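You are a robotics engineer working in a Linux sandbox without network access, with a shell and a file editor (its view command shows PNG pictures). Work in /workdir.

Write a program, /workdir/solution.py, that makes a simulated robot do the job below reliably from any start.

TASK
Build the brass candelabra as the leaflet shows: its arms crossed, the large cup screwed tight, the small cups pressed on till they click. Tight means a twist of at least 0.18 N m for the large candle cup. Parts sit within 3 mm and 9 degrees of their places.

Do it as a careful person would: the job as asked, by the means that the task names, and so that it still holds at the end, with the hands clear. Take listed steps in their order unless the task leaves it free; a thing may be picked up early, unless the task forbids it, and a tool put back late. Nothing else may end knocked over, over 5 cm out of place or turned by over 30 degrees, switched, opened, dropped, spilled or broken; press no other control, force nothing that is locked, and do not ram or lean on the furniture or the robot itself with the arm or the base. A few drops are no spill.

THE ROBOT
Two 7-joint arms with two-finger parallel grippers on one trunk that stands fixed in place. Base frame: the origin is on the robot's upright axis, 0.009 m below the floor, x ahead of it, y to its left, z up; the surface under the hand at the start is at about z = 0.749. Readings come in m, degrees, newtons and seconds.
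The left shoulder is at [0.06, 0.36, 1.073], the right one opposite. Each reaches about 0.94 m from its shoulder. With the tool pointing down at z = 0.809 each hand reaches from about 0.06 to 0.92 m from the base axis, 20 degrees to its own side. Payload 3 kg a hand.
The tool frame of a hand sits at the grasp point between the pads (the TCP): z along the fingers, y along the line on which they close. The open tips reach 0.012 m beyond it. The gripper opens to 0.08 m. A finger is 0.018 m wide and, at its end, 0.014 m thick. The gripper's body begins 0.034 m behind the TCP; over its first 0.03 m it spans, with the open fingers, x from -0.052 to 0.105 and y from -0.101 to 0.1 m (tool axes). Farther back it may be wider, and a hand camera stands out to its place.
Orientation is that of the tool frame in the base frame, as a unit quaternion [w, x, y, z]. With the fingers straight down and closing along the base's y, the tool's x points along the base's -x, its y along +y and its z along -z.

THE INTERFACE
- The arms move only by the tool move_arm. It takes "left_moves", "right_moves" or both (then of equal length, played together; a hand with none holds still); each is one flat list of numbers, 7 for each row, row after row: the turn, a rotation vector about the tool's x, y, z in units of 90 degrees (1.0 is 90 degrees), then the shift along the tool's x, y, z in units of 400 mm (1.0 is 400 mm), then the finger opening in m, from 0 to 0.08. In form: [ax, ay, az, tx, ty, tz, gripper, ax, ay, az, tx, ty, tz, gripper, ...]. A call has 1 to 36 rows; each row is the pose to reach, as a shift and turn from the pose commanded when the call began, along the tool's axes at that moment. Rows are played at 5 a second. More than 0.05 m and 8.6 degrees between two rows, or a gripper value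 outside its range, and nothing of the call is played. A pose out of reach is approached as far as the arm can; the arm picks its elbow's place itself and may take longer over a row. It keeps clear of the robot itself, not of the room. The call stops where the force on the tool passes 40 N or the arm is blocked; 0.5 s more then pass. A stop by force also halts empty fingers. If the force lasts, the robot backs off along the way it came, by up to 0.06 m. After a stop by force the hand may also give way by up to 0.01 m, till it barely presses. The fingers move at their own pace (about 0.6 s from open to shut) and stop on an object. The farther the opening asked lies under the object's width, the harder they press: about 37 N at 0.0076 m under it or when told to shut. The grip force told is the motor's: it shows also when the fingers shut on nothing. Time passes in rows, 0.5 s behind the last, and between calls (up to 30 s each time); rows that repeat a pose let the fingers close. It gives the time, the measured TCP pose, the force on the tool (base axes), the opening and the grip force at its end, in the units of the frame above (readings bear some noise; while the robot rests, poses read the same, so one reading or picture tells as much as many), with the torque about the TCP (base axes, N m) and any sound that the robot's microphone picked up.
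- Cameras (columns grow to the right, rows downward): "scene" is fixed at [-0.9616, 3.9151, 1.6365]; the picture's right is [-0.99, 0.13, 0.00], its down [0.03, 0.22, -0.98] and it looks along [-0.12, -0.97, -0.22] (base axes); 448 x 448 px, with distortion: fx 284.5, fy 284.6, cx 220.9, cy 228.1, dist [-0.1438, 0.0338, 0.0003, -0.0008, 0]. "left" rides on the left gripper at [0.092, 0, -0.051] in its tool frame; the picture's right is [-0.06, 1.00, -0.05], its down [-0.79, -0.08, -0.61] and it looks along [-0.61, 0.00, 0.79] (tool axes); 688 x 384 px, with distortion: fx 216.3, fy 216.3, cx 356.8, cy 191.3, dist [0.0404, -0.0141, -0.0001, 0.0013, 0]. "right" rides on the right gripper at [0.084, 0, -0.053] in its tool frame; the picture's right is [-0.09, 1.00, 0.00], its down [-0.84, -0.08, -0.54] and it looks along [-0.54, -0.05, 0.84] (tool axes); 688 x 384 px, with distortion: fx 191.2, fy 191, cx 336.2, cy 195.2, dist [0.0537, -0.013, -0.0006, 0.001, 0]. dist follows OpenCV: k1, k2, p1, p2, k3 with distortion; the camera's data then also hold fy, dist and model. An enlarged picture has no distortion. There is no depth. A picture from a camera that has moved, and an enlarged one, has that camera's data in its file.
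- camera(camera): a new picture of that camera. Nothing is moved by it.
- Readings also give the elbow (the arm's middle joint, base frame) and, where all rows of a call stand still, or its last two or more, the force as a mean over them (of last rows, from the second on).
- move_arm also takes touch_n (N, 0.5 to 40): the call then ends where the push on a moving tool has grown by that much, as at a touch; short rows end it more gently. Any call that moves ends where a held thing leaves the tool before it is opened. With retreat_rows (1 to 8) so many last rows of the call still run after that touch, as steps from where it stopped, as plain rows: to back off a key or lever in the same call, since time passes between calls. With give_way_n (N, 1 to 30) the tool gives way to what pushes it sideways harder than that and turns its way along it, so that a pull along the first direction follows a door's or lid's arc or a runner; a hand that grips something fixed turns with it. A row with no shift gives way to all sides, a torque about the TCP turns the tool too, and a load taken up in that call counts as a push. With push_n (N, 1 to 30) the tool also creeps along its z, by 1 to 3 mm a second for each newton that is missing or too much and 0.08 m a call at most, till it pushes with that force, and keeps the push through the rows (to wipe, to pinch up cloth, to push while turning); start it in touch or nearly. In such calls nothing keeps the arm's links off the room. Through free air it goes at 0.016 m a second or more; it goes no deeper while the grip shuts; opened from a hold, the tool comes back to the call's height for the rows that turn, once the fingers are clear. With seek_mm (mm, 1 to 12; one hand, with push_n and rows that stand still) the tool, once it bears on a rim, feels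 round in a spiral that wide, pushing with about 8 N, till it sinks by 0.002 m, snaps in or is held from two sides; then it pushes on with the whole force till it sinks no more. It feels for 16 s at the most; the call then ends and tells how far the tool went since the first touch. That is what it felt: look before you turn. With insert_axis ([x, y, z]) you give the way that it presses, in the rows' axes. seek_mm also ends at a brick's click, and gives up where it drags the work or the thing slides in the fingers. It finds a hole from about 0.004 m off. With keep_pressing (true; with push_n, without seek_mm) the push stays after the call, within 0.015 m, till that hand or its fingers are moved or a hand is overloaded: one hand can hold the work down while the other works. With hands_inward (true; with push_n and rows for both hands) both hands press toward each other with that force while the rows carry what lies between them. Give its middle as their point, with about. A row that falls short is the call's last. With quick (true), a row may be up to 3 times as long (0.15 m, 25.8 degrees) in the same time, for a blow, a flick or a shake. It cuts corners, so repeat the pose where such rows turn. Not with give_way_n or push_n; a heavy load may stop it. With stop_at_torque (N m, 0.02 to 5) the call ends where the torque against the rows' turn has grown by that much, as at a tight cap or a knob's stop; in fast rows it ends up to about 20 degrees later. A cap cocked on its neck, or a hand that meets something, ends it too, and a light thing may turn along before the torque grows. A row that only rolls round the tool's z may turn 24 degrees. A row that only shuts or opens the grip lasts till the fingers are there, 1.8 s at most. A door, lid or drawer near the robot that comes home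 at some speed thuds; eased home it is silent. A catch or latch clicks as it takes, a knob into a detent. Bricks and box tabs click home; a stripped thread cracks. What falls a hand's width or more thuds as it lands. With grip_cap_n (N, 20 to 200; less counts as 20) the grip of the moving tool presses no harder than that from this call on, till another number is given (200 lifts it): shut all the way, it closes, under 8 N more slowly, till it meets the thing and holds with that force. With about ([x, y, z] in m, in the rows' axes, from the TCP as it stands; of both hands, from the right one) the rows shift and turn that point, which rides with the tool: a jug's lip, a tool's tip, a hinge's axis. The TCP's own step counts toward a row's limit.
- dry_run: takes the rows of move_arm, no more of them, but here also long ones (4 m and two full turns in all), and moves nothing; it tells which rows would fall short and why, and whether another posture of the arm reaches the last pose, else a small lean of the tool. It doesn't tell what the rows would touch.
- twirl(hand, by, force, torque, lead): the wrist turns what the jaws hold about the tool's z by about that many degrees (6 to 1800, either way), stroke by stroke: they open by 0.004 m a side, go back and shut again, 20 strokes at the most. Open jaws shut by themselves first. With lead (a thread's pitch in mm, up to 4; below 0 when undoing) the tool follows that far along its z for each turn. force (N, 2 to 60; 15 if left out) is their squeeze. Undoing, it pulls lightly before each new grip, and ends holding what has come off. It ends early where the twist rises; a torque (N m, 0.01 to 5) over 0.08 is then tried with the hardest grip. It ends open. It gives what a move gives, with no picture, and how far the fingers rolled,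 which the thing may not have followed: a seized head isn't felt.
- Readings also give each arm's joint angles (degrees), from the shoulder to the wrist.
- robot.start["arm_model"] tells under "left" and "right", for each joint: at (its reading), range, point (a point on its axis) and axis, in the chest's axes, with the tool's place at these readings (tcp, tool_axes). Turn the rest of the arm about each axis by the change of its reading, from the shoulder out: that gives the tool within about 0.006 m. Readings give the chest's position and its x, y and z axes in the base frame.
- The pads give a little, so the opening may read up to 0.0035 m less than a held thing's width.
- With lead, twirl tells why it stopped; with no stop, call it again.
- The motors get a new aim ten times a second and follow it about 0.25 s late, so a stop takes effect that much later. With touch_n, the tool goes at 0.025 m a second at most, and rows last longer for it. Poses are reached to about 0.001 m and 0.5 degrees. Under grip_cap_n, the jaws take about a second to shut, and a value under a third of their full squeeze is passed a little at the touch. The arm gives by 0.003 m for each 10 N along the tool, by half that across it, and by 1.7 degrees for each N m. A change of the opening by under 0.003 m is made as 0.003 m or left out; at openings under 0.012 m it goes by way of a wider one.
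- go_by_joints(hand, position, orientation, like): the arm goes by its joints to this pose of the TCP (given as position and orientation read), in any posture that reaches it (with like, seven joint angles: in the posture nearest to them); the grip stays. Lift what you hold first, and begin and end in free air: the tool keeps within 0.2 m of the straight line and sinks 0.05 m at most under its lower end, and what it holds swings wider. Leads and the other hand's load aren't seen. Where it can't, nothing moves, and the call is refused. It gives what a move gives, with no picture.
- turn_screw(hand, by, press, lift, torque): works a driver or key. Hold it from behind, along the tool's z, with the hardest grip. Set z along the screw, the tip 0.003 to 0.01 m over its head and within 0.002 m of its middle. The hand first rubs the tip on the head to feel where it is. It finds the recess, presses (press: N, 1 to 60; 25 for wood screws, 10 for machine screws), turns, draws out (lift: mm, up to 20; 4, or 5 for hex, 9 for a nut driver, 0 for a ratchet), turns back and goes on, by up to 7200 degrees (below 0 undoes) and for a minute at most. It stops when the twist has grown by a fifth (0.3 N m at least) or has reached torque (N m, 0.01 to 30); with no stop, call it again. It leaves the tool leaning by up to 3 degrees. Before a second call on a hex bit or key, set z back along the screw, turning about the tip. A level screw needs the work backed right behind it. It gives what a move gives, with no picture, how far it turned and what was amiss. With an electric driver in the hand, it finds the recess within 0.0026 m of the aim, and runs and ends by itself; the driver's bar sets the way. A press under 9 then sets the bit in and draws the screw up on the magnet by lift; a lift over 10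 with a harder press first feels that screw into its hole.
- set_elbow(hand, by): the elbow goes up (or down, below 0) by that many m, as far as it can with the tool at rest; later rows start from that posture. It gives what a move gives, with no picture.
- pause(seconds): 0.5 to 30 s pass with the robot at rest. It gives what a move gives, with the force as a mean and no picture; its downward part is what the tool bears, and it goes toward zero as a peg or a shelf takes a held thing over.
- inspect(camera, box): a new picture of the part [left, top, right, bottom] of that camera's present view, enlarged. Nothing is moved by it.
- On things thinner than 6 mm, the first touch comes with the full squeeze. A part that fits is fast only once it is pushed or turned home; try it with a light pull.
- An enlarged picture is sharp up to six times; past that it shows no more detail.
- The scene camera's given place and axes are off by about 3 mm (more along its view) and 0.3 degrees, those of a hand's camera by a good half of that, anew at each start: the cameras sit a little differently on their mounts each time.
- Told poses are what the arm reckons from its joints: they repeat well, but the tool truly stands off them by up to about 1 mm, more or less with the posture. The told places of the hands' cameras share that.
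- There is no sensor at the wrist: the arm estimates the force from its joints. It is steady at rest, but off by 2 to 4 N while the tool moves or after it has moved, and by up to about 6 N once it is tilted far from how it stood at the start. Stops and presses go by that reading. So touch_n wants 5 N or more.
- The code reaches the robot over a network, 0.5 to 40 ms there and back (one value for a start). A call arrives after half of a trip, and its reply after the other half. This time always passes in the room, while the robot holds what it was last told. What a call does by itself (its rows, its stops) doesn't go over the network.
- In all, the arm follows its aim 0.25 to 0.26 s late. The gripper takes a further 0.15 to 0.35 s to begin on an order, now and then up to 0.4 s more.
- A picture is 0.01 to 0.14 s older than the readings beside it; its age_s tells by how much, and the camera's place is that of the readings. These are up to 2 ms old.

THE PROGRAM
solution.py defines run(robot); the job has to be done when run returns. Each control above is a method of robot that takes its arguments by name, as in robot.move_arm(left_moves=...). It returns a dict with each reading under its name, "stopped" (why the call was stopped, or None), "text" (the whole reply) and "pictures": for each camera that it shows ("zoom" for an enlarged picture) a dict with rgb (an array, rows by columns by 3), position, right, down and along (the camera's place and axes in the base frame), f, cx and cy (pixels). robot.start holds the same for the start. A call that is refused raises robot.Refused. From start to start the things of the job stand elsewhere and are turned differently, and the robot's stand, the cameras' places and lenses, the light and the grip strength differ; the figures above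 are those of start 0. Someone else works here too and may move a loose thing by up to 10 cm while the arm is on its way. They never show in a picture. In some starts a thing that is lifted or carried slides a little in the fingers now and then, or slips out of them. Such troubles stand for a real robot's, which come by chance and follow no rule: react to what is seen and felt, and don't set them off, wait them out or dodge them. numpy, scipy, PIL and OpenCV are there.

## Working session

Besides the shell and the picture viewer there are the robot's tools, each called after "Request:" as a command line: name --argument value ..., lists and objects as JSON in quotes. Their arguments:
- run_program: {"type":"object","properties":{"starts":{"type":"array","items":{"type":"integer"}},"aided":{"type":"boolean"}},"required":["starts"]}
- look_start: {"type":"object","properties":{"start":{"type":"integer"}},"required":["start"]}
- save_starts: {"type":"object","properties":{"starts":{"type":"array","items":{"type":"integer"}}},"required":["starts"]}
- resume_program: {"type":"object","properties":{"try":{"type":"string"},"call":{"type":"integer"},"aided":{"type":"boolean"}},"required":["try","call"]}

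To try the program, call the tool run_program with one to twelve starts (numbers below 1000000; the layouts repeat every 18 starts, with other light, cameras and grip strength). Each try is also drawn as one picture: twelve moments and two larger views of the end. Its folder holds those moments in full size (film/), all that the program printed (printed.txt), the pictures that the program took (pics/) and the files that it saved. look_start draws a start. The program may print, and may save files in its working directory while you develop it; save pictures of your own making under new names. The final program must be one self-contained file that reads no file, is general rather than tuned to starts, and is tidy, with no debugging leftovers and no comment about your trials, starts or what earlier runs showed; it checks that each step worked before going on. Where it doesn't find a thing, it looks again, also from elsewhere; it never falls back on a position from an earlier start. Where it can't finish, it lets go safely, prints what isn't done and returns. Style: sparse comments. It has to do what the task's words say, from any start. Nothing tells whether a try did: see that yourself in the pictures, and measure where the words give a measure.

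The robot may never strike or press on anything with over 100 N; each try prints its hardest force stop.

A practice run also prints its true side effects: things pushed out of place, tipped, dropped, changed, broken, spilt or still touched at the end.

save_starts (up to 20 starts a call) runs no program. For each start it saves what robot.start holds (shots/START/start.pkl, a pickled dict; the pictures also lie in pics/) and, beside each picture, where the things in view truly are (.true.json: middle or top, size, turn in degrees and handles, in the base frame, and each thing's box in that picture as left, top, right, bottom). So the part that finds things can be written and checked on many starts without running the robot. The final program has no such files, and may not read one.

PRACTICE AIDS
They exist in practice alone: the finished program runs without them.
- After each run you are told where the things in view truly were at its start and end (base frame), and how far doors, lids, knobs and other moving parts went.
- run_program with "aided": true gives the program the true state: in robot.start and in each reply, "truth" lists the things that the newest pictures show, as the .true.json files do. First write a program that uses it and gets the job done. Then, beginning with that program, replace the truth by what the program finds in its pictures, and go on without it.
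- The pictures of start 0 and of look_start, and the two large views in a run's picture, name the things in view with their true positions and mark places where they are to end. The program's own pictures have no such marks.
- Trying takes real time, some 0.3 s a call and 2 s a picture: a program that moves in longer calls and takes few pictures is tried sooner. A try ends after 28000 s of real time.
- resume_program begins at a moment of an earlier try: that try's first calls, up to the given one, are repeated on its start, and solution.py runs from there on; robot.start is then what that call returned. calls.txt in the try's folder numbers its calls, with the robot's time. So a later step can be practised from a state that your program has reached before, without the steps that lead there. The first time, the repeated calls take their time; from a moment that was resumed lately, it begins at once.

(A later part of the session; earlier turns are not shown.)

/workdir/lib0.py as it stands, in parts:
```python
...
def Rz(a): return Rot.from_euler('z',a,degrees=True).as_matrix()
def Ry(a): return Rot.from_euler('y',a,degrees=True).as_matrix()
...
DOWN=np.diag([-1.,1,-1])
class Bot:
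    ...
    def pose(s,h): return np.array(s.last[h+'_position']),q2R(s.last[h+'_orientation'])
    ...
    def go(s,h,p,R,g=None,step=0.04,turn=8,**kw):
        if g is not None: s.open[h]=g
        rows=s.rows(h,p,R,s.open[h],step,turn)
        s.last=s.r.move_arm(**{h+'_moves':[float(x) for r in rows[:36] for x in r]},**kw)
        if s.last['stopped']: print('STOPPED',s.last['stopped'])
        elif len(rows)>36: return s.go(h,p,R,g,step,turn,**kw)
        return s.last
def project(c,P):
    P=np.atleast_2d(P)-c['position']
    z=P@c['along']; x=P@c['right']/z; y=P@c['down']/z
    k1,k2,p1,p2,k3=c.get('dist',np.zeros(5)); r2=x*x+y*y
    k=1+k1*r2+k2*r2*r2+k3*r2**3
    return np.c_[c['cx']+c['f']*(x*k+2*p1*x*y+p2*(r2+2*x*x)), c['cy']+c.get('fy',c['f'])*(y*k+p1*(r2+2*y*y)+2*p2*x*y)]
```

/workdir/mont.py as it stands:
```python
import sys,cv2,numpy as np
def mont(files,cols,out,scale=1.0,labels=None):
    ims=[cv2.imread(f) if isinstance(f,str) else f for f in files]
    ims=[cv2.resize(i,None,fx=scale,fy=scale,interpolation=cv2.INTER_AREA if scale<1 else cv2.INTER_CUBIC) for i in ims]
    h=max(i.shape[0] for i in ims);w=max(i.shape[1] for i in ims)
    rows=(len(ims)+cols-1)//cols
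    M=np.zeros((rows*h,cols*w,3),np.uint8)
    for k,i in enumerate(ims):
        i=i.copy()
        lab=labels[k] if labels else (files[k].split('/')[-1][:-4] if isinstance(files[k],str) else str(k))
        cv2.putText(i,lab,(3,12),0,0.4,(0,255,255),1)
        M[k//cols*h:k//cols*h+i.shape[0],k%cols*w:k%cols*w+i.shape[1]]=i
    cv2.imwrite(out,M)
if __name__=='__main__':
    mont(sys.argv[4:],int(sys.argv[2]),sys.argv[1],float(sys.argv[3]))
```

Request:
run_program --starts '[0]' --aided true

```text
start 0: the program ran to its end; ended at 41 s after 47 calls; force stops 0; side effects: none; picture: runs/003_start0/film.png
truly, at the start (base frame, m): tall stem piece middle [0.795, 0.15, 0.781], turned -1.0 degrees; copper-banded stem ball middle [0.494, -0.164, 0.762], turned 162.0 degrees; long candelabra arm middle [0.736, -0.415, 0.768], turned 101.0 degrees; short stem spool middle [0.548, -0.29, 0.764], turned -101.0 degrees; short candelabra arm middle [0.746, 0.342, 0.768], turned -109.0 degrees; drip pan middle [0.55, 0.057, 0.757], turned -128.0 degrees; large candle cup middle [0.63, -0.119, 0.765], turned -10.0 degrees; small candle cup middle [0.484, 0.09, 0.762], turned -128.0 degrees; small candle cup middle [0.715, -0.226, 0.762], turned 44.0 degrees; small candle cup middle [0.505, -0.025, 0.762], turned -104.0 degrees; small candle cup middle [0.807, 0.093, 0.762], turned 118.0 degrees; candelabra foot middle [0.66, -0.011, 0.857], turned -87.0 degrees; candelabra leaflet middle [0.953, -0.398, 0.878], turned -108.0 degrees
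truly, at the end (base frame, m): tall stem piece middle [0.795, 0.15, 0.781], turned -1.0 degrees; copper-banded stem ball middle [0.494, -0.164, 0.762], turned 162.0 degrees; long candelabra arm middle [0.736, -0.415, 0.768], turned 101.0 degrees; short stem spool middle [0.548, -0.29, 0.764], turned -101.0 degrees; short candelabra arm middle [0.746, 0.342, 0.768], turned -109.0 degrees; drip pan middle [0.55, 0.057, 0.757], turned -128.0 degrees; large candle cup middle [0.63, -0.119, 0.765], turned -10.0 degrees; small candle cup middle [0.484, 0.09, 0.762], turned -128.0 degrees; small candle cup middle [0.715, -0.226, 0.762], turned 44.0 degrees; small candle cup middle [0.505, -0.025, 0.762], turned -104.0 degrees; small candle cup middle [0.807, 0.093, 0.762], turned 118.0 degrees
 , 0.0894, 1.0522]), 'right': array([0.0612, 0.9971, 0.0453]), 'down': array([ 0.7911, -0.0762,  0.6069]), 'along': array([ 0.6085, -0.0013, -0.7935]), 'f': 1378.5, 'cx': 347.1, 'cy': 290.7, 'age_s': 0.052, 'rgb': (382, 688, 3)}
small candle cup 30 {'position': array([0.6159, 0.0906, 1.0526]), 'right': array([0.0633, 0.9969, 0.047 ]), 'down': array([ 0.7896, -0.0787,  0.6086]), 'along': array([ 0.6104, -0.0014, -0.7921]), 'f': 1378.5, 'cx': 340.7, 'cy': 294.5, 'age_s': 0.043, 'rgb': (382, 688, 3)}
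copper-banded stem ball 30 {'position': array([ 0.3093, -0.1635,  1.0519]), 'right': array([ 0.0923,  0.9957, -0.0052]), 'down': array([ 0.8349, -0.0746,  0.5452]), 'along': array([ 0.5425, -0.0546, -0.8383]), 'f': 1217.5, 'cx': 279.3, 'cy': 204.4, 'age_s': 0.046, 'rgb': (382, 688, 3)}
long candelabra arm 95.77812356038073 {'position': array([ 0.5536, -0.4144,  1.0511]), 'right': array([0.0882, 0.9961, 0.008 ]), 'down': array([ 0.8424, -0.0789,  0.533 ]), 'along': array([ 0.5316, -0.0403, -0.8461]), 'f': 385.7, 'cx': 329.7, 'cy': 187.4, 'age_s': 0.025, 'rgb': (382, 688, 3)}
short stem spool 30 {'position': array([ 0.3633, -0.2886,  1.051 ]), 'right': array([ 0.0902,  0.9959, -0.0018]), 'down': array([ 0.8355, -0.0747,  0.5443]), 'along': array([ 0.5419, -0.0507, -0.8389]), 'f': 1217.5, 'cx': 288.1, 'cy': 197.4, 'age_s': 0.022, 'rgb': (382, 688, 3)}
large candle cup 30 {'position': array([ 0.4468, -0.1198,  1.0529]), 'right': array([ 0.0901,  0.9959, -0.0016]), 'down': array([ 0.836 , -0.0747,  0.5435]), 'along': array([ 0.5412, -0.0503, -0.8394]), 'f': 1219.2, 'cx': 280.5, 'cy': 203.0, 'age_s': 0.041, 'rgb': (382, 688, 3)}
small candle cup 30 {'position': array([ 0.5302, -0.2235,  1.0525]), 'right': array([ 0.0954,  0.9954, -0.0015]), 'down': array([ 0.8369, -0.0794,  0.5417]), 'along': array([ 0.5391, -0.0528, -0.8406]), 'f': 1219.2, 'cx': 289.4, 'cy': 199.8, 'age_s': 0.047, 'rgb': (382, 688, 3)}
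small candle cup 30 {'position': array([ 0.3214, -0.027 ,  1.0538]), 'right': array([0.0903, 0.9959, 0.0043]), 'down': array([ 0.8368, -0.0782,  0.5419]), 'along': array([ 0.5401, -0.0454, -0.8404]), 'f': 1217.5, 'cx': 283.1, 'cy': 207.6, 'age_s': 0.05, 'rgb': (382, 688, 3)}
candelabra foot 107.82778662305768 {'position': array([ 0.4759, -0.0103,  1.052 ]), 'right': array([9.070e-02, 9.959e-01, 6.000e-04]), 'down': array([ 0.8394, -0.0767,  0.5382]), 'along': array([ 0.5359, -0.0483, -0.8428]), 'f': 344.9, 'cx': 324.2, 'cy': 128.3, 'age_s': 0.049, 'rgb': (382, 688, 3)}
```

```bash
cd /workdir; ls runs/003_start0 runs/003_start0/*/; cat runs/003_start0/calls.txt | head -20; head -c 3000 runs/003_start0/printed.txt
```

```text
runs/003_start0:
calls.txt
film
film.png
pics
printed.txt
solution.py

runs/003_start0/film/:
00_0s.png
01_7s.png
02_7s.png
03_13s.png
04_13s.png
05_22s.png
06_22s.png
07_29s.png
08_29s.png
09_36s.png
10_36s.png
11_41s.png

runs/003_start0/pics/:
000_left.json
000_left.png
000_right.json
000_right.png
000_scene.json
000_scene.png
002_right.json
002_right.png
003_zoom.json
003_zoom.png
004_zoom.json
004_zoom.png
005_zoom.json
005_zoom.png
006_zoom.json
006_zoom.png
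007_zoom.json
007_zoom.png
012_left.json
012_left.png
013_zoom.json
013_zoom.png
015_left.json
015_left.png
016_zoom.json
016_zoom.png
019_left.json
019_left.png
020_zoom.json
020_zoom.png
022_left.json
022_left.png
023_zoom.json
023_zoom.png
025_left.json
025_left.png
026_zoom.json
026_zoom.png
030_right.json
030_right.png
031_zoom.json
031_zoom.png
033_right.json
033_right.png
034_zoom.json
034_zoom.png
037_right.json
037_right.png
038_zoom.json
038_zoom.png
040_right.json
040_right.png
041_zoom.json
041_zoom.png
043_right.json
043_right.png
044_zoom.json
044_zoom.png
047_right.json
047_right.png
048_zoom.json
048_zoom.png
050_right.json
050_right.png
051_zoom.json
051_zoom.png
1 1.9 s move_arm
2 2.0 s camera
3 2.0 s inspect
4 2.0 s inspect
5 2.1 s inspect
6 2.1 s inspect
7 2.1 s inspect
8 4.8 s move_arm
9 6.7 s move_arm
10 9.4 s move_arm
11 9.4 s camera
12 9.4 s inspect
13 11.0 s move_arm
14 11.0 s camera
15 11.0 s inspect
16 13.4 s move_arm
17 13.4 s camera
18 13.4 s inspect
19 15.1 s move_arm
20 15.2 s camera
1.99 times; it has an f, cx and cy of its own {'position': array([ 0.6688, -0.305 ,  1.1433]), 'right': array([0.3794, 0.9237, 0.0544]), 'down': array([ 0.3365, -0.1925,  0.9218]), 'along': array([ 0.8618, -0.3315, -0.3838]), 'f': 379.8, 'cx': 343.6, 'cy': 347.6, 'age_s': 0.019, 'rgb': (382, 688, 3)}
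4.03 times; it has an f, cx and cy of its own {'position': array([ 0.6687, -0.3051,  1.1432]), 'right': array([0.3792, 0.9238, 0.0544]), 'down': array([ 0.3362, -0.1924,  0.9219]), 'along': array([ 0.862 , -0.3313, -0.3835]), 'f': 770.1, 'cx': 571.8, 'cy': 704.9, 'age_s': 0.049, 'rgb': (382, 688, 3)}
3.87 times; it has an f, cx and cy of its own {'position': array([ 0.6687, -0.3051,  1.1432]), 'right': array([0.3791, 0.9238, 0.0546]), 'down': array([ 0.336 , -0.1924,  0.9221]), 'along': array([ 0.8622, -0.3312, -0.3832]), 'f': 740.6, 'cx': 564.4, 'cy': 314.9, 'age_s': 0.046, 'rgb': (382, 688, 3)}
4.02 times; it has an f, cx and cy of its own {'position': array([ 0.6686, -0.3051,  1.1432]), 'right': array([0.379 , 0.9238, 0.0546]), 'down': array([ 0.3358, -0.1923,  0.9221]), 'along': array([ 0.8623, -0.3311, -0.3831]), 'f': 768.0, 'cx': 115.0, 'cy': 703.0, 'age_s': 0.032, 'rgb': (382, 688, 3)}
3.87 times; it has an f, cx and cy of its own {'position': array([ 0.6686, -0.3051,  1.1432]), 'right': array([0.3789, 0.9239, 0.0547]), 'down': array([ 0.3357, -0.1923,  0.9222]), 'along': array([ 0.8624, -0.331 , -0.3829]), 'f': 740.6, 'cx': 121.3, 'cy': 314.9, 'age_s': 0.029, 'rgb': (382, 688, 3)}
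tall stem piece 30 {'position': array([0.6044, 0.1505, 1.0507]), 'right': array([0.0646, 0.9967, 0.0494]), 'down': array([ 0.7907, -0.0814,  0.6069]), 'along': array([ 6.089e-01, -2.000e-04, -7.933e-01]), 'f': 1380.8, 'cx': 350.3, 'cy': 244.4, 'age_s': 0.049, 'rgb': (382, 688, 3)}
short candelabra arm 79.41664461233752 {'position': array([0.5536, 0.3408, 1.0522]), 'right': array([0.0599, 0.9971, 0.0457]), 'down': array([ 0.7882, -0.0754,  0.6109]), 'along': array([ 6.125e-01, -6.000e-04, -7.905e-01]), 'f': 523.4, 'cx': 344.1, 'cy': 224.6, 'age_s': 0.031, 'rgb': (382, 688, 3)}
drip pan 30 {'position': array([0.3584, 0.0561, 1.0503]), 'right': array([0.0594, 0.997 , 0.0492]), 'down': array([ 0.7882, -0.077 ,  0.6106]), 'along': array([ 0.6126,  0.0026, -0.7905]), 'f': 1378.5, 'cx': 353.5, 'cy': 302.9, 'age_s': 0.043, 'rgb': (382, 688, 3)}
small candle cup 30 {'position': array([0.293 , 0.0894, 1.0522]), 'right': array([0.0612, 0.9971, 0.0453]), 'down': array([ 0.7911, -0.0762,  0.6069]), 'along': array([ 0.6085, -0.0013, -0.7935]), 'f': 1378.5, 'cx': 347.1, 'cy': 290.7, 'age_s': 0.052, 'rgb': (382, 688, 3)}
small candle cup 30 {'position': array([0.6159, 0.0906, 1.0526]), 'right': array([0.0633, 0.9969, 0.047 ]), 'down': array([ 0.7896, -0.0787,  0.6086]), 'along': array([ 0.6104, -0.0014, -0.7921]), 'f': 1378.5, 'cx': 340.7, 'cy': 294.5, 'age_s': 0.043, 'rgb': (382, 688, 3)}
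copper-banded stem ball 30 {'position': array([ 0.3093, -0.1635,  1.0519]), 'right': array([ 
```

View /workdir/runs/003_start0/film.png

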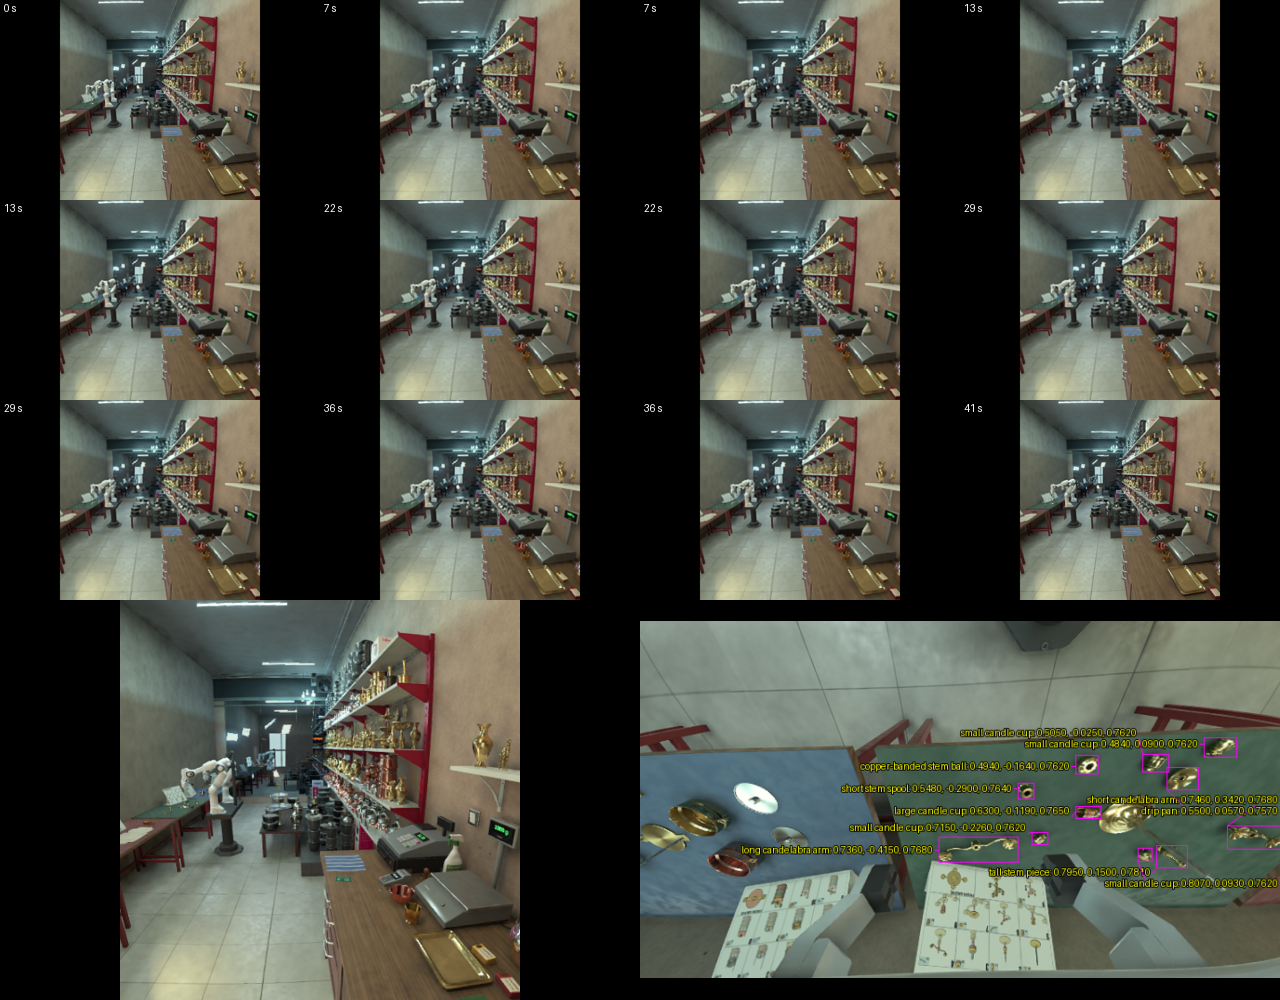

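```bash
cd /workdir; python3 - <<'E'
import cv2
from mont import mont
d='runs/003_start0/pics/'
ims=[cv2.rotate(cv2.imread(d+f'{k:03d}_zoom.png'),cv2.ROTATE_180) for k in (7,5,6,4,3)]+[cv2.rotate(cv2.imread(d+'002_right.png'),cv2.ROTATE_180)]
mont(ims,2,'v/a.png',1.2)
import glob
fs=sorted(glob.glob(d+'*zoom.png'))[5:]
mont([cv2.rotate(cv2.imread(f),cv2.ROTATE_180)[:,130:560] for f in fs],4,'v/b.png')
E
```

```text
(no output)
```

View /workdir/v/a.png

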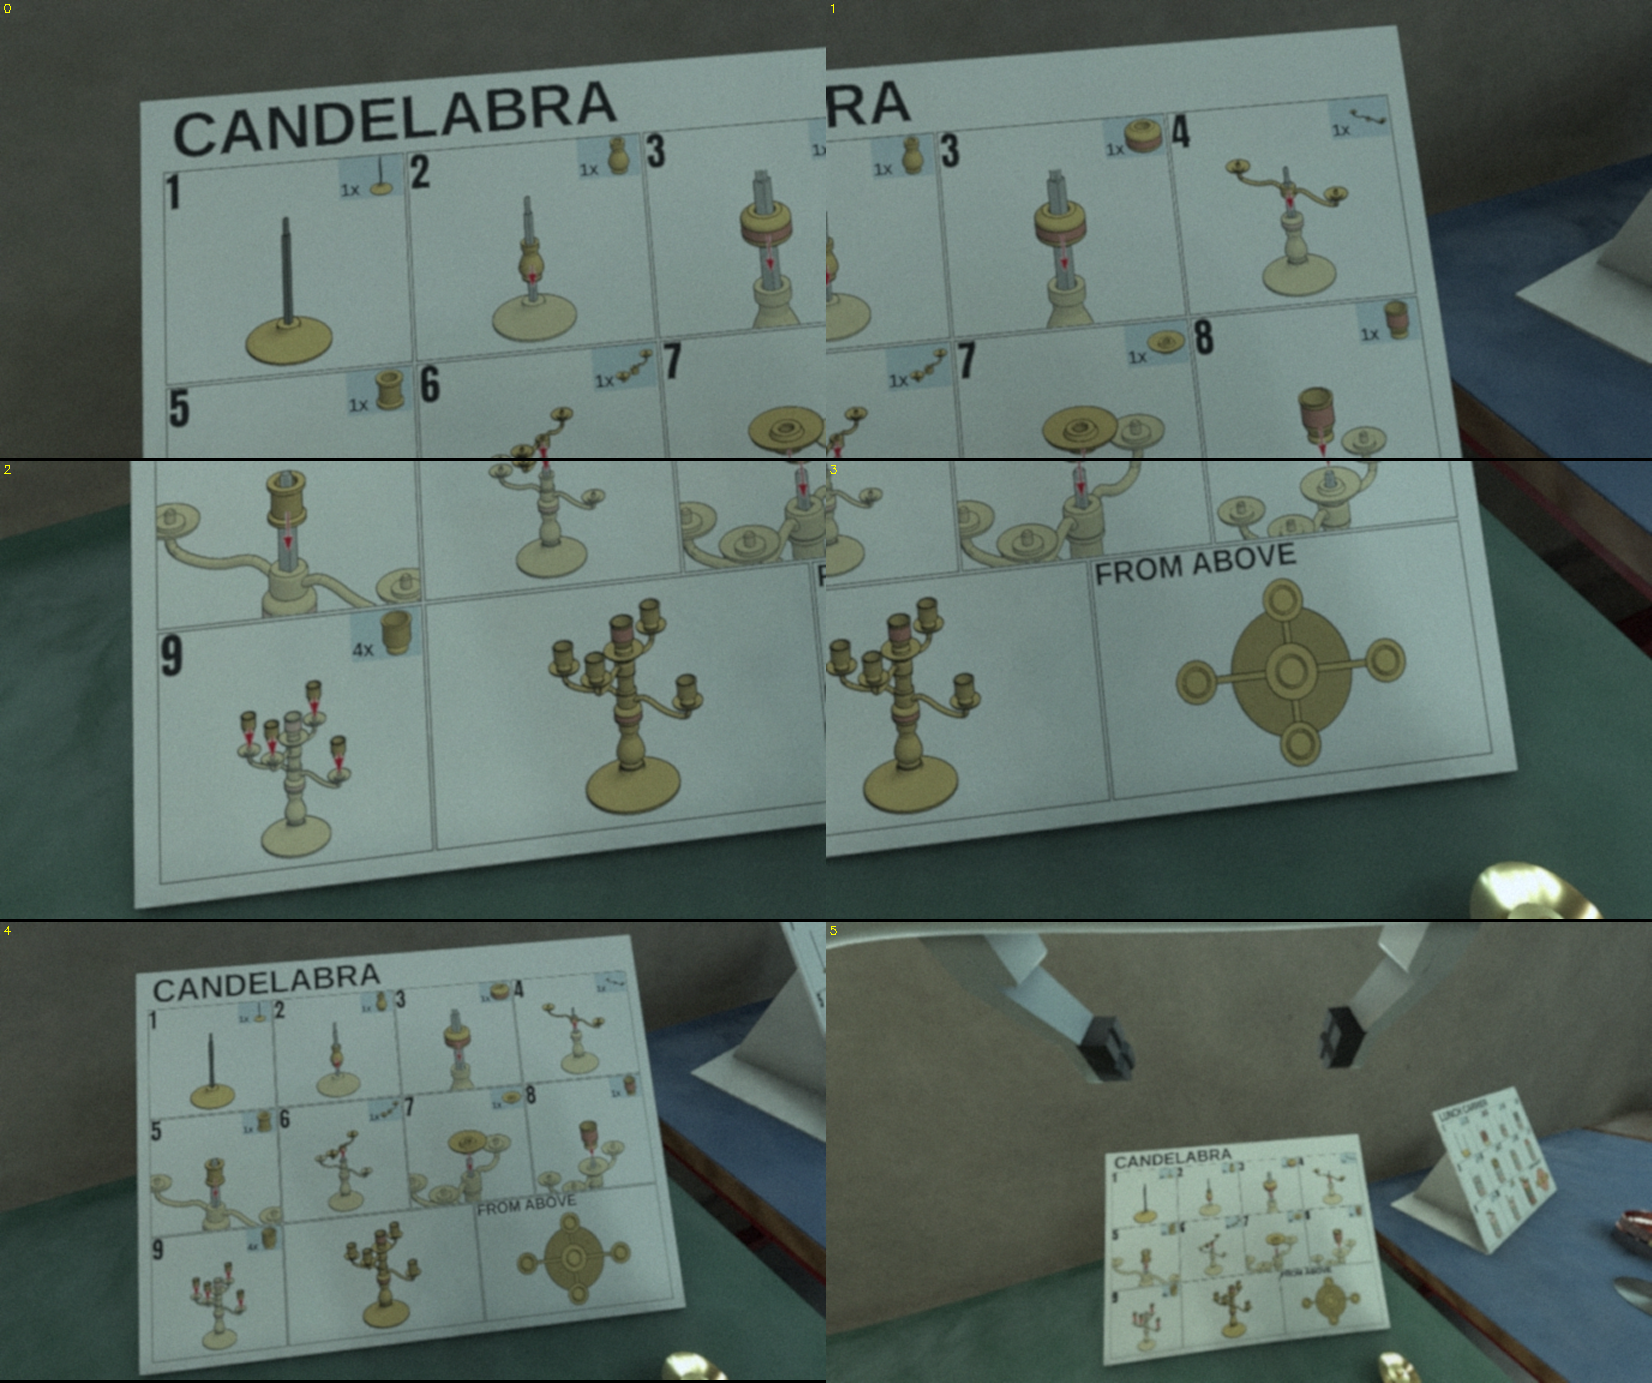

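View /workdir/v/b.png

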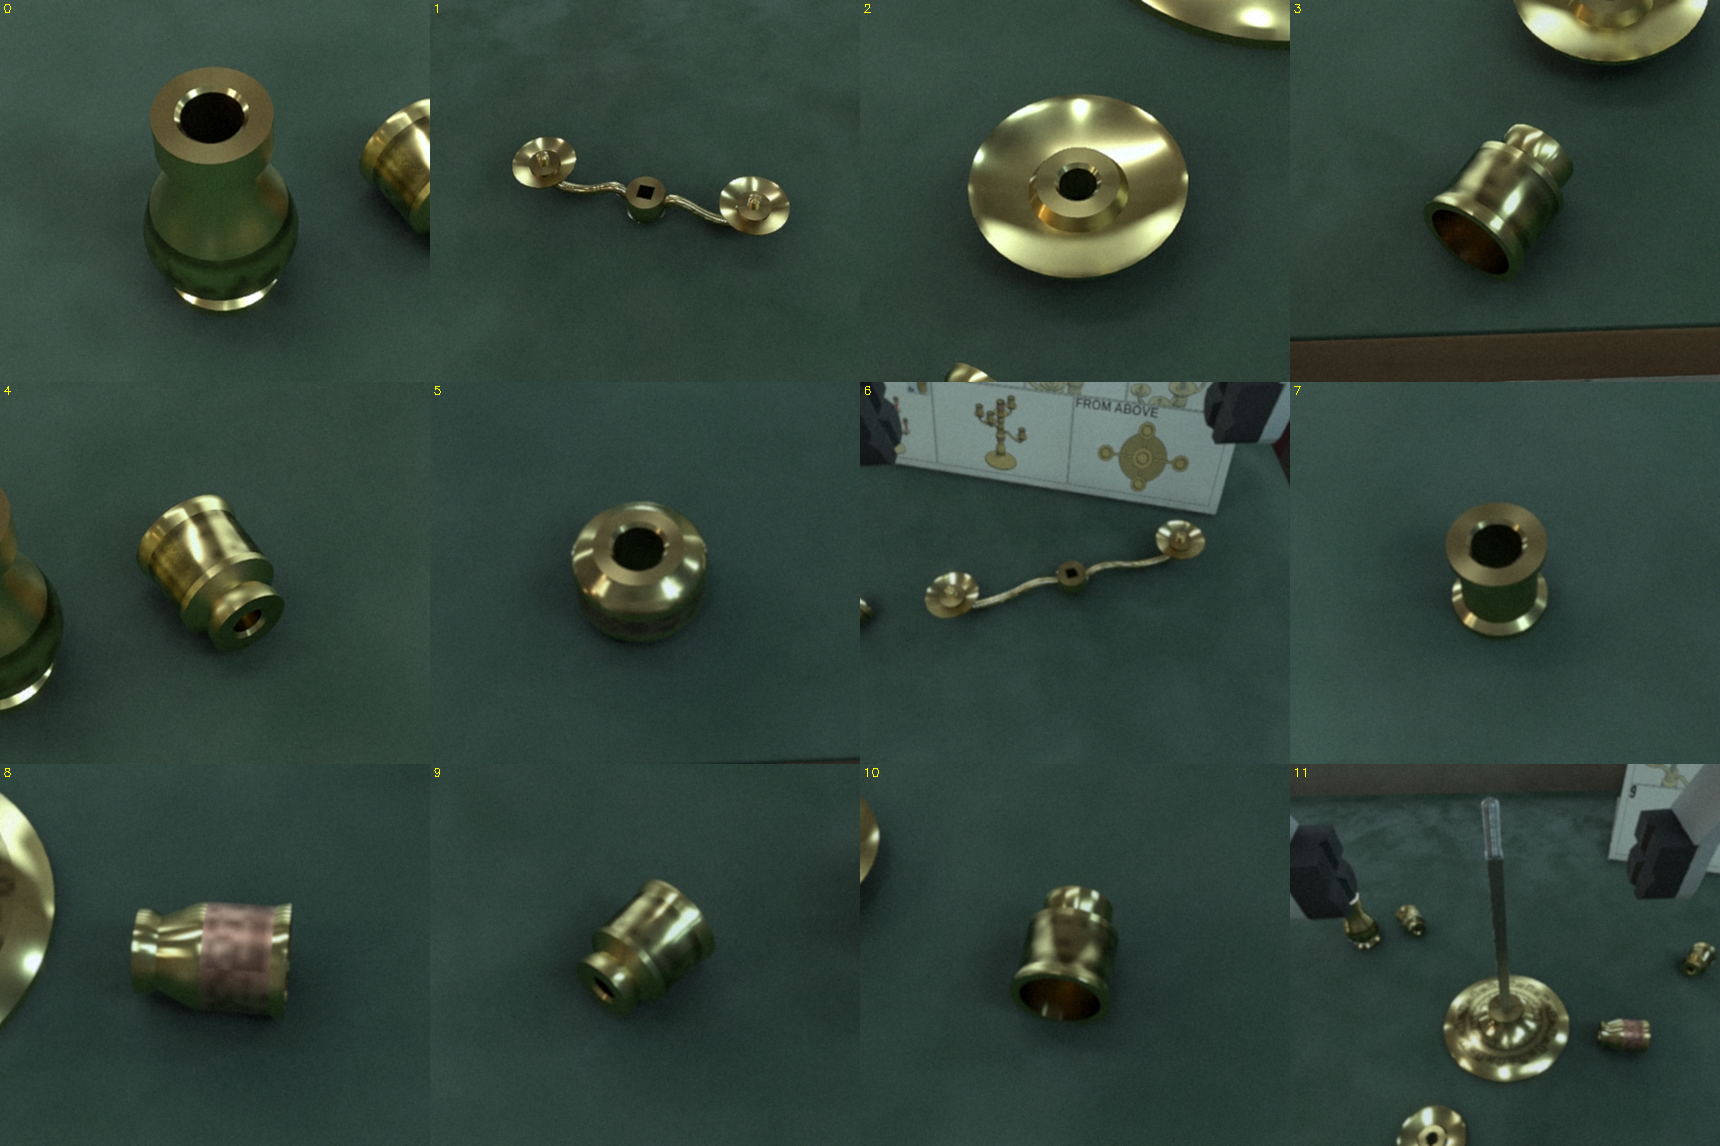

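```bash
cd /workdir; cat > exp2.py <<'E'
def run(robot):
    b=Bot(robot)
    out={'start':{k:v for k,v in robot.start.items() if k!='pictures'},'pics':[],'truth':{}}
    def shot(h,tag,box=None):
        r=robot.camera(camera=h) if box is None else robot.inspect(camera=h,box=box)
        p=list(r['pictures'].values())[0]; p['hand']=h;p['tag']=tag;p['tool']=b.pose(h)
        out['pics'].append(p)
        for t in r['truth']: out['truth'][(t['name'],tuple(t['centre']))]=t
        return p
    for h,s in (('left',1),('right',-1)):
        p,R=b.pose(h); b.go(h,[p[0],p[1],1.12],R)
        b.go(h,[0.45,s*0.45,1.2],DOWN)
    for h,s in (('left',1),('right',-1)):
        for x,y in ((0.55,0.4),(0.55,0.1)):
            r=b.go(h,[x,s*y,1.2],Ry(20)@DOWN); shot(h,'over')
        b.go(h,[0.45,s*0.45,1.2],DOWN)
    L=[t for t in out['truth'].values() if 'leaflet' in t['name']][0]
    c=np.array(L['centre']); yaw=L['yaw']+90
    r=b.go('right',c+Rz(yaw)@np.array([-0.2,0,0.27]),Rz(yaw)@Ry(-25)@DOWN)
    pic=shot('right','leaf0')
    uv=project(pic,[c+Rz(yaw)@np.array([a*0.1,s*0.22,a*0.135]) for a in (-1,1) for s in (-1,1)])
    shot('right','leaf',[float(x) for x in (*uv.min(0),*uv.max(0))])
    pickle.dump(out,open('data.pkl','wb'))
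E
cat lib0.py exp2.py > solution.py
```

```text
(no output)
```

Request:
run_program --starts '[1,2,3,4,5,6]' --aided true

```text
start 1: the program ran to its end; ended at 23 s after 17 calls; force stops 0; side effects: none; picture: runs/004_start1/film.png
truly, at the start (base frame, m): tall stem piece middle [0.372, 0.004, 0.779], turned -30.0 degrees; copper-banded stem ball middle [0.485, 0.152, 0.76], turned 23.0 degrees; long candelabra arm middle [0.465, 0.269, 0.766], turned 14.0 degrees; short candelabra arm middle [0.486, -0.402, 0.766], turned 176.0 degrees; large candle cup middle [0.618, 0.12, 0.763], turned 151.0 degrees; small candle cup middle [0.421, -0.194, 0.761], turned -176.0 degrees; small candle cup middle [0.429, -0.276, 0.761], turned -89.0 degrees; small candle cup middle [0.502, -0.213, 0.761], turned 138.0 degrees; small candle cup middle [0.427, -0.09, 0.761], turned 57.0 degrees; candelabra foot middle [0.565, 0.014, 0.854], turned -125.0 degrees; candelabra leaflet middle [0.769, -0.273, 0.876], turned -95.0 degrees
truly, at the end (base frame, m): tall stem piece middle [0.372, 0.004, 0.779], turned -30.0 degrees; copper-banded stem ball middle [0.485, 0.152, 0.76], turned 23.0 degrees; long candelabra arm middle [0.465, 0.269, 0.766], turned 14.0 degrees; short stem spool middle [0.322, 0.374, 0.762], turned -160.0 degrees; short candelabra arm middle [0.486, -0.402, 0.766], turned 176.0 degrees; drip pan middle [0.356, 0.099, 0.755], turned -42.0 degrees; large candle cup middle [0.618, 0.12, 0.763], turned 151.0 degrees; small candle cup middle [0.421, -0.194, 0.761], turned -176.0 degrees; small candle cup middle [0.429, -0.276, 0.761], turned -89.0 degrees; small candle cup middle [0.502, -0.213, 0.761], turned 138.0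 degrees; small candle cup middle [0.427, -0.09, 0.761], turned 57.0 degrees; candelabra leaflet middle [0.769, -0.273, 0.876], turned -95.0 degrees

start 2: the program crashed; ended at 21 s after 14 calls; force stops 0; side effects: none; picture: runs/004_start2/film.png
truly, at the start (base frame, m): tall stem piece middle [0.597, 0.115, 0.769], turned -110.0 degrees; copper-banded stem ball middle [0.498, 0.038, 0.751], turned 111.0 degrees; long candelabra arm middle [0.577, 0.322, 0.757], turned -81.0 degrees; short stem spool middle [0.73, 0.273, 0.753], turned -110.0 degrees; short candelabra arm middle [0.662, -0.099, 0.756], turned -89.0 degrees; drip pan middle [0.819, 0.178, 0.746], turned -90.0 degrees; large candle cup middle [0.553, -0.239, 0.753], turned 121.0 degrees; small candle cup middle [0.643, -0.225, 0.751], turned -117.0 degrees; small candle cup middle [0.466, 0.145, 0.751], turned 40.0 degrees; small candle cup middle [0.719, 0.17, 0.751], turned -49.0 degrees; small candle cup middle [0.466, -0.075, 0.751], turned 26.0 degrees; candelabra foot middle [0.694, 0.068, 0.84], turned -106.0 degrees; candelabra leaflet middle [0.871, -0.235, 0.863], turned -108.0 degrees
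truly, at the end (base frame, m): tall stem piece middle [0.597, 0.115, 0.769], turned -110.0 degrees; copper-banded stem ball middle [0.498, 0.038, 0.751], turned 111.0 degrees; long candelabra arm middle [0.577, 0.322, 0.757], turned -81.0 degrees; short stem spool middle [0.73, 0.273, 0.753], turned -110.0 degrees; short candelabra arm middle [0.662, -0.099, 0.756], turned -89.0 degrees; drip pan middle [0.819, 0.178, 0.746], turned -90.0 degrees; large candle cup middle [0.553, -0.239, 0.753], turned 121.0 degrees; small candle cup middle [0.643, -0.225, 0.751], turned -117.0 degrees; small candle cup middle [0.466, 0.145, 0.751], turned 40.0 degrees; small candle cup middle [0.719, 0.17, 0.751], turned -49.0 degrees; small candle cup middle [0.466, -0.075, 0.751], turned 26.0 degrees
Traceback (most recent call last):
  File "solution.py", line 50, in run
    L=[t for t in out['truth'].values() if 'leaflet' in t['name']][0]
      ~~~~~~~~~~~~~~~~~~~~~~~~~~~~~~~~~~~~~~~~~~~~~~~~~~~~~~~~~~~~^^^
IndexError: list index out of range

start 3: the program crashed; ended at 17 s after 14 calls; force stops 0; side effects: none; picture: runs/004_start3/film.png
truly, at the start (base frame, m): tall stem piece middle [0.577, 0.439, 0.779], turned -152.0 degrees; copper-banded stem ball middle [0.601, -0.056, 0.761], turned 121.0 degrees; long candelabra arm middle [0.656, 0.362, 0.767], turned -165.0 degrees; short stem spool middle [0.594, 0.071, 0.763], turned 130.0 degrees; short candelabra arm middle [0.648, -0.193, 0.767], turned 92.0 degrees; drip pan middle [0.807, 0.275, 0.756], turned -96.0 degrees; large candle cup middle [0.525, 0.109, 0.764], turned -82.0 degrees; small candle cup middle [0.647, 0.525, 0.764], turned -107.0 degrees; small candle cup middle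 [0.71, 0.304, 0.764], turned -64.0 degrees; small candle cup middle [0.57, -0.108, 0.764], turned 76.0 degrees; small candle cup middle [0.724, -0.142, 0.764], turned 143.0 degrees
truly, at the end (base frame, m): tall stem piece middle [0.577, 0.439, 0.779], turned -152.0 degrees; copper-banded stem ball middle [0.601, -0.056, 0.761], turned 121.0 degrees; long candelabra arm middle [0.656, 0.362, 0.767], turned -165.0 degrees; short stem spool middle [0.594, 0.071, 0.763], turned 130.0 degrees; short candelabra arm middle [0.648, -0.193, 0.767], turned 92.0 degrees; drip pan middle [0.807, 0.275, 0.756], turned -96.0 degrees; large candle cup middle [0.525, 0.109, 0.764], turned -82.0 degrees; small candle cup middle [0.647, 0.525, 0.764], turned -107.0 degrees; small candle cup middle [0.71, 0.304, 0.764], turned -64.0 degrees; small candle cup middle [0.57, -0.108, 0.764], turned 76.0 degrees; small candle cup middle [0.724, -0.142, 0.764], turned 143.0 degrees
Traceback (most recent call last):
  File "solution.py", line 50, in run
    L=[t for t in out['truth'].values() if 'leaflet' in t['name']][0]
      ~~~~~~~~~~~~~~~~~~~~~~~~~~~~~~~~~~~~~~~~~~~~~~~~~~~~~~~~~~~~^^^
IndexError: list index out of range

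start 4: the program crashed; ended at 21 s after 14 calls; force stops 0; side effects: none; picture: runs/004_start4/film.png
truly, at the start (base frame, m): tall stem piece middle [0.573, -0.065, 0.764], turned -75.0 degrees; copper-banded stem ball middle [0.509, -0.038, 0.746], turned -162.0 degrees; long candelabra arm middle [0.593, -0.315, 0.751], turned 106.0 degrees; short stem spool middle [0.551, 0.072, 0.748], turned 116.0 degrees; short candelabra arm middle [0.593, 0.264, 0.751], turned 125.0 degrees; drip pan middle [0.474, 0.326, 0.74], turned -18.0 degrees; large candle cup middle [0.577, -0.164, 0.748], turned -23.0 degrees; small candle cup middle [0.65, -0.075, 0.746], turned 109.0 degrees; small candle cup middle [0.501, -0.304, 0.746], turned 121.0 degrees; small candle cup middle [0.43, -0.035, 0.746], turned -56.0 degrees; small candle cup middle [0.644, -0.149, 0.746], turned -8.0 degrees; candelabra foot middle [0.648, 0.054, 0.838], turned -63.0 degrees
truly, at the end (base frame, m): tall stem piece middle [0.573, -0.065, 0.764], turned -75.0 degrees; copper-banded stem ball middle [0.509, -0.038, 0.746], turned -162.0 degrees; long candelabra arm middle [0.593, -0.315, 0.751], turned 106.0 degrees; short stem spool middle [0.551, 0.072, 0.748], turned 116.0 degrees; short candelabra arm middle [0.593, 0.264, 0.751], turned 125.0 degrees; drip pan middle [0.474, 0.326, 0.74], turned -18.0 degrees; large candle cup middle [0.577, -0.164, 0.748], turned -23.0 degrees; small candle cup middle [0.65, -0.075, 0.746], turned 109.0 degrees; small candle cup middle [0.501, -0.304, 0.746], turned 121.0 degrees; small candle cup middle [0.43, -0.035, 0.746], turned -56.0 degrees; small candle cup middle [0.644, -0.149, 0.746], turned -8.0 degrees
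Traceback (most recent call last):
  File "solution.py", line 50, in run
    L=[t for t in out['truth'].values() if 'leaflet' in t['name']][0]
      ~~~~~~~~~~~~~~~~~~~~~~~~~~~~~~~~~~~~~~~~~~~~~~~~~~~~~~~~~~~~^^^
IndexError: list index out of range

start 5: the program crashed; ended at 18 s after 14 calls; force stops 0; side effects: none; picture: runs/004_start5/film.png
truly, at the start (base frame, m): tall stem piece middle [0.482, -0.005, 0.773], turned -48.0 degrees; copper-banded stem ball middle [0.616, -0.402, 0.756], turned 91.0 degrees; long candelabra arm middle [0.508, 0.33, 0.762], turned 119.0 degrees; short stem spool middle [0.555, -0.073, 0.758], turned 51.0 degrees; short candelabra arm middle [0.483, -0.176, 0.762], turned 1.0 degrees; drip pan middle [0.829, 0.101, 0.752], turned -170.0 degrees; large candle cup middle [0.678, -0.174, 0.759], turned -107.0 degrees; small candle cup middle [0.76, 0.133, 0.757], turned -157.0 degrees; small candle cup middle [0.666, 0.184, 0.757], turned -14.0 degrees; small candle cup middle [0.507, 0.173, 0.757], turned 45.0 degrees; small candle cup middle [0.655, -0.039, 0.757], turned 19.0 degrees; candelabra foot middle [0.668, 0.081, 0.84], turned -139.0 degrees
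truly, at the end (base frame, m): tall stem piece middle [0.482, -0.005, 0.773], turned -48.0 degrees; copper-banded stem ball middle [0.616, -0.402, 0.756], turned 91.0 degrees; long candelabra arm middle [0.508, 0.33, 0.762], turned 119.0 degrees; short stem spool middle [0.555, -0.073, 0.758], turned 51.0 degrees; short candelabra arm middle [0.483, -0.176, 0.762], turned 1.0 degrees; drip pan middle [0.829, 0.101, 0.752], turned -170.0 degrees; large candle cup middle [0.678, -0.174, 0.759], turned -107.0 degrees; small candle cup middle [0.76, 0.133, 0.757], turned -157.0 degrees; small candle cup middle [0.666, 0.184, 0.757], turned -14.0 degrees; small candle cup middle [0.507, 0.173, 0.757], turned 45.0 degrees; small candle cup middle [0.655, -0.039, 0.757], turned 19.0 degrees
Traceback (most recent call last):
  File "solution.py", line 50, in run
    L=[t for t in out['truth'].values() if 'leaflet' in t['name']][0]
      ~~~~~~~~~~~~~~~~~~~~~~~~~~~~~~~~~~~~~~~~~~~~~~~~~~~~~~~~~~~~^^^
IndexError: list index out of range

start 6: the program crashed; ended at 20 s after 14 calls; force stops 0; side effects: none; picture: runs/004_start6/film.png
truly, at the start (base frame, m): tall stem piece middle [0.878, 0.005, 0.76], turned 42.0 degrees; copper-banded stem ball middle [0.659, -0.165, 0.742], turned 45.0 degrees; long candelabra arm middle [0.678, -0.28, 0.748], turned -113.0 degrees; short stem spool middle [0.478, -0.273, 0.744], turned 128.0 degrees; short candelabra arm middle [0.774, 0.367, 0.748], turned 27.0 degrees; drip pan middle [0.852, 0.14, 0.738], turned 173.0 degrees; large candle cup middle [0.718, 0.209, 0.745], turned -84.0 degrees; small candle cup middle [0.556, 0.168, 0.745], turned 105.0 degrees; small candle cup middle [0.592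, 0.216, 0.745], turned -84.0 degrees; small candle cup middle [0.489, -0.119, 0.745], turned -95.0 degrees; small candle cup middle [0.536, -0.135, 0.745], turned -147.0 degrees; candelabra leaflet middle [0.866, -0.267, 0.86], turned -83.0 degrees; candelabra foot middle [0.635, 0.067, 0.83], turned -99.0 degrees
truly, at the end (base frame, m): tall stem piece middle [0.878, 0.005, 0.76], turned 42.0 degrees; copper-banded stem ball middle [0.659, -0.165, 0.742], turned 45.0 degrees; long candelabra arm middle [0.678, -0.28, 0.748], turned -113.0 degrees; short stem spool middle [0.478, -0.273, 0.744], turned 128.0 degrees; short candelabra arm middle [0.774, 0.367, 0.748], turned 27.0 degrees; drip pan middle [0.852, 0.14, 0.738], turned 173.0 degrees; large candle cup middle [0.718, 0.209, 0.745], turned -84.0 degrees; small candle cup middle [0.556, 0.168, 0.745], turned 105.0 degrees; small candle cup middle [0.592, 0.216, 0.745], turned -84.0 degrees; small candle cup middle [0.489, -0.119, 0.745], turned -95.0 degrees; small candle cup middle [0.536, -0.135, 0.745], turned -147.0 degrees
Traceback (most recent call last):
  File "solution.py", line 50, in run
    L=[t for t in out['truth'].values() if 'leaflet' in t['name']][0]
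      ~~~~~~~~~~~~~~~~~~~~~~~~~~~~~~~~~~~~~~~~~~~~~~~~~~~~~~~~~~~~^^^
IndexError: list index out of range
```

```bash
cd /workdir; ls runs runs/*start1
```

```text
runs:
002_start0
003_start0
004_start1
004_start2
004_start3
004_start4
004_start5
004_start6

runs/004_start1:
calls.txt
data.pkl
film
film.png
pics
printed.txt
solution.py
```

```bash
cd /workdir; python3 - <<'E'
import cv2,glob
from mont import mont
ims=[]
for s in (1,2,3,4,5,6):
    fs=sorted(glob.glob(f'runs/004_start{s}/pics/*t.png'))[2:]
    ims+=[cv2.rotate(cv2.imread(f),cv2.ROTATE_180) for f in (fs[0],fs[3])]
mont(ims,3,'v/a.png',0.9)
E
```

```text
(no output)
```

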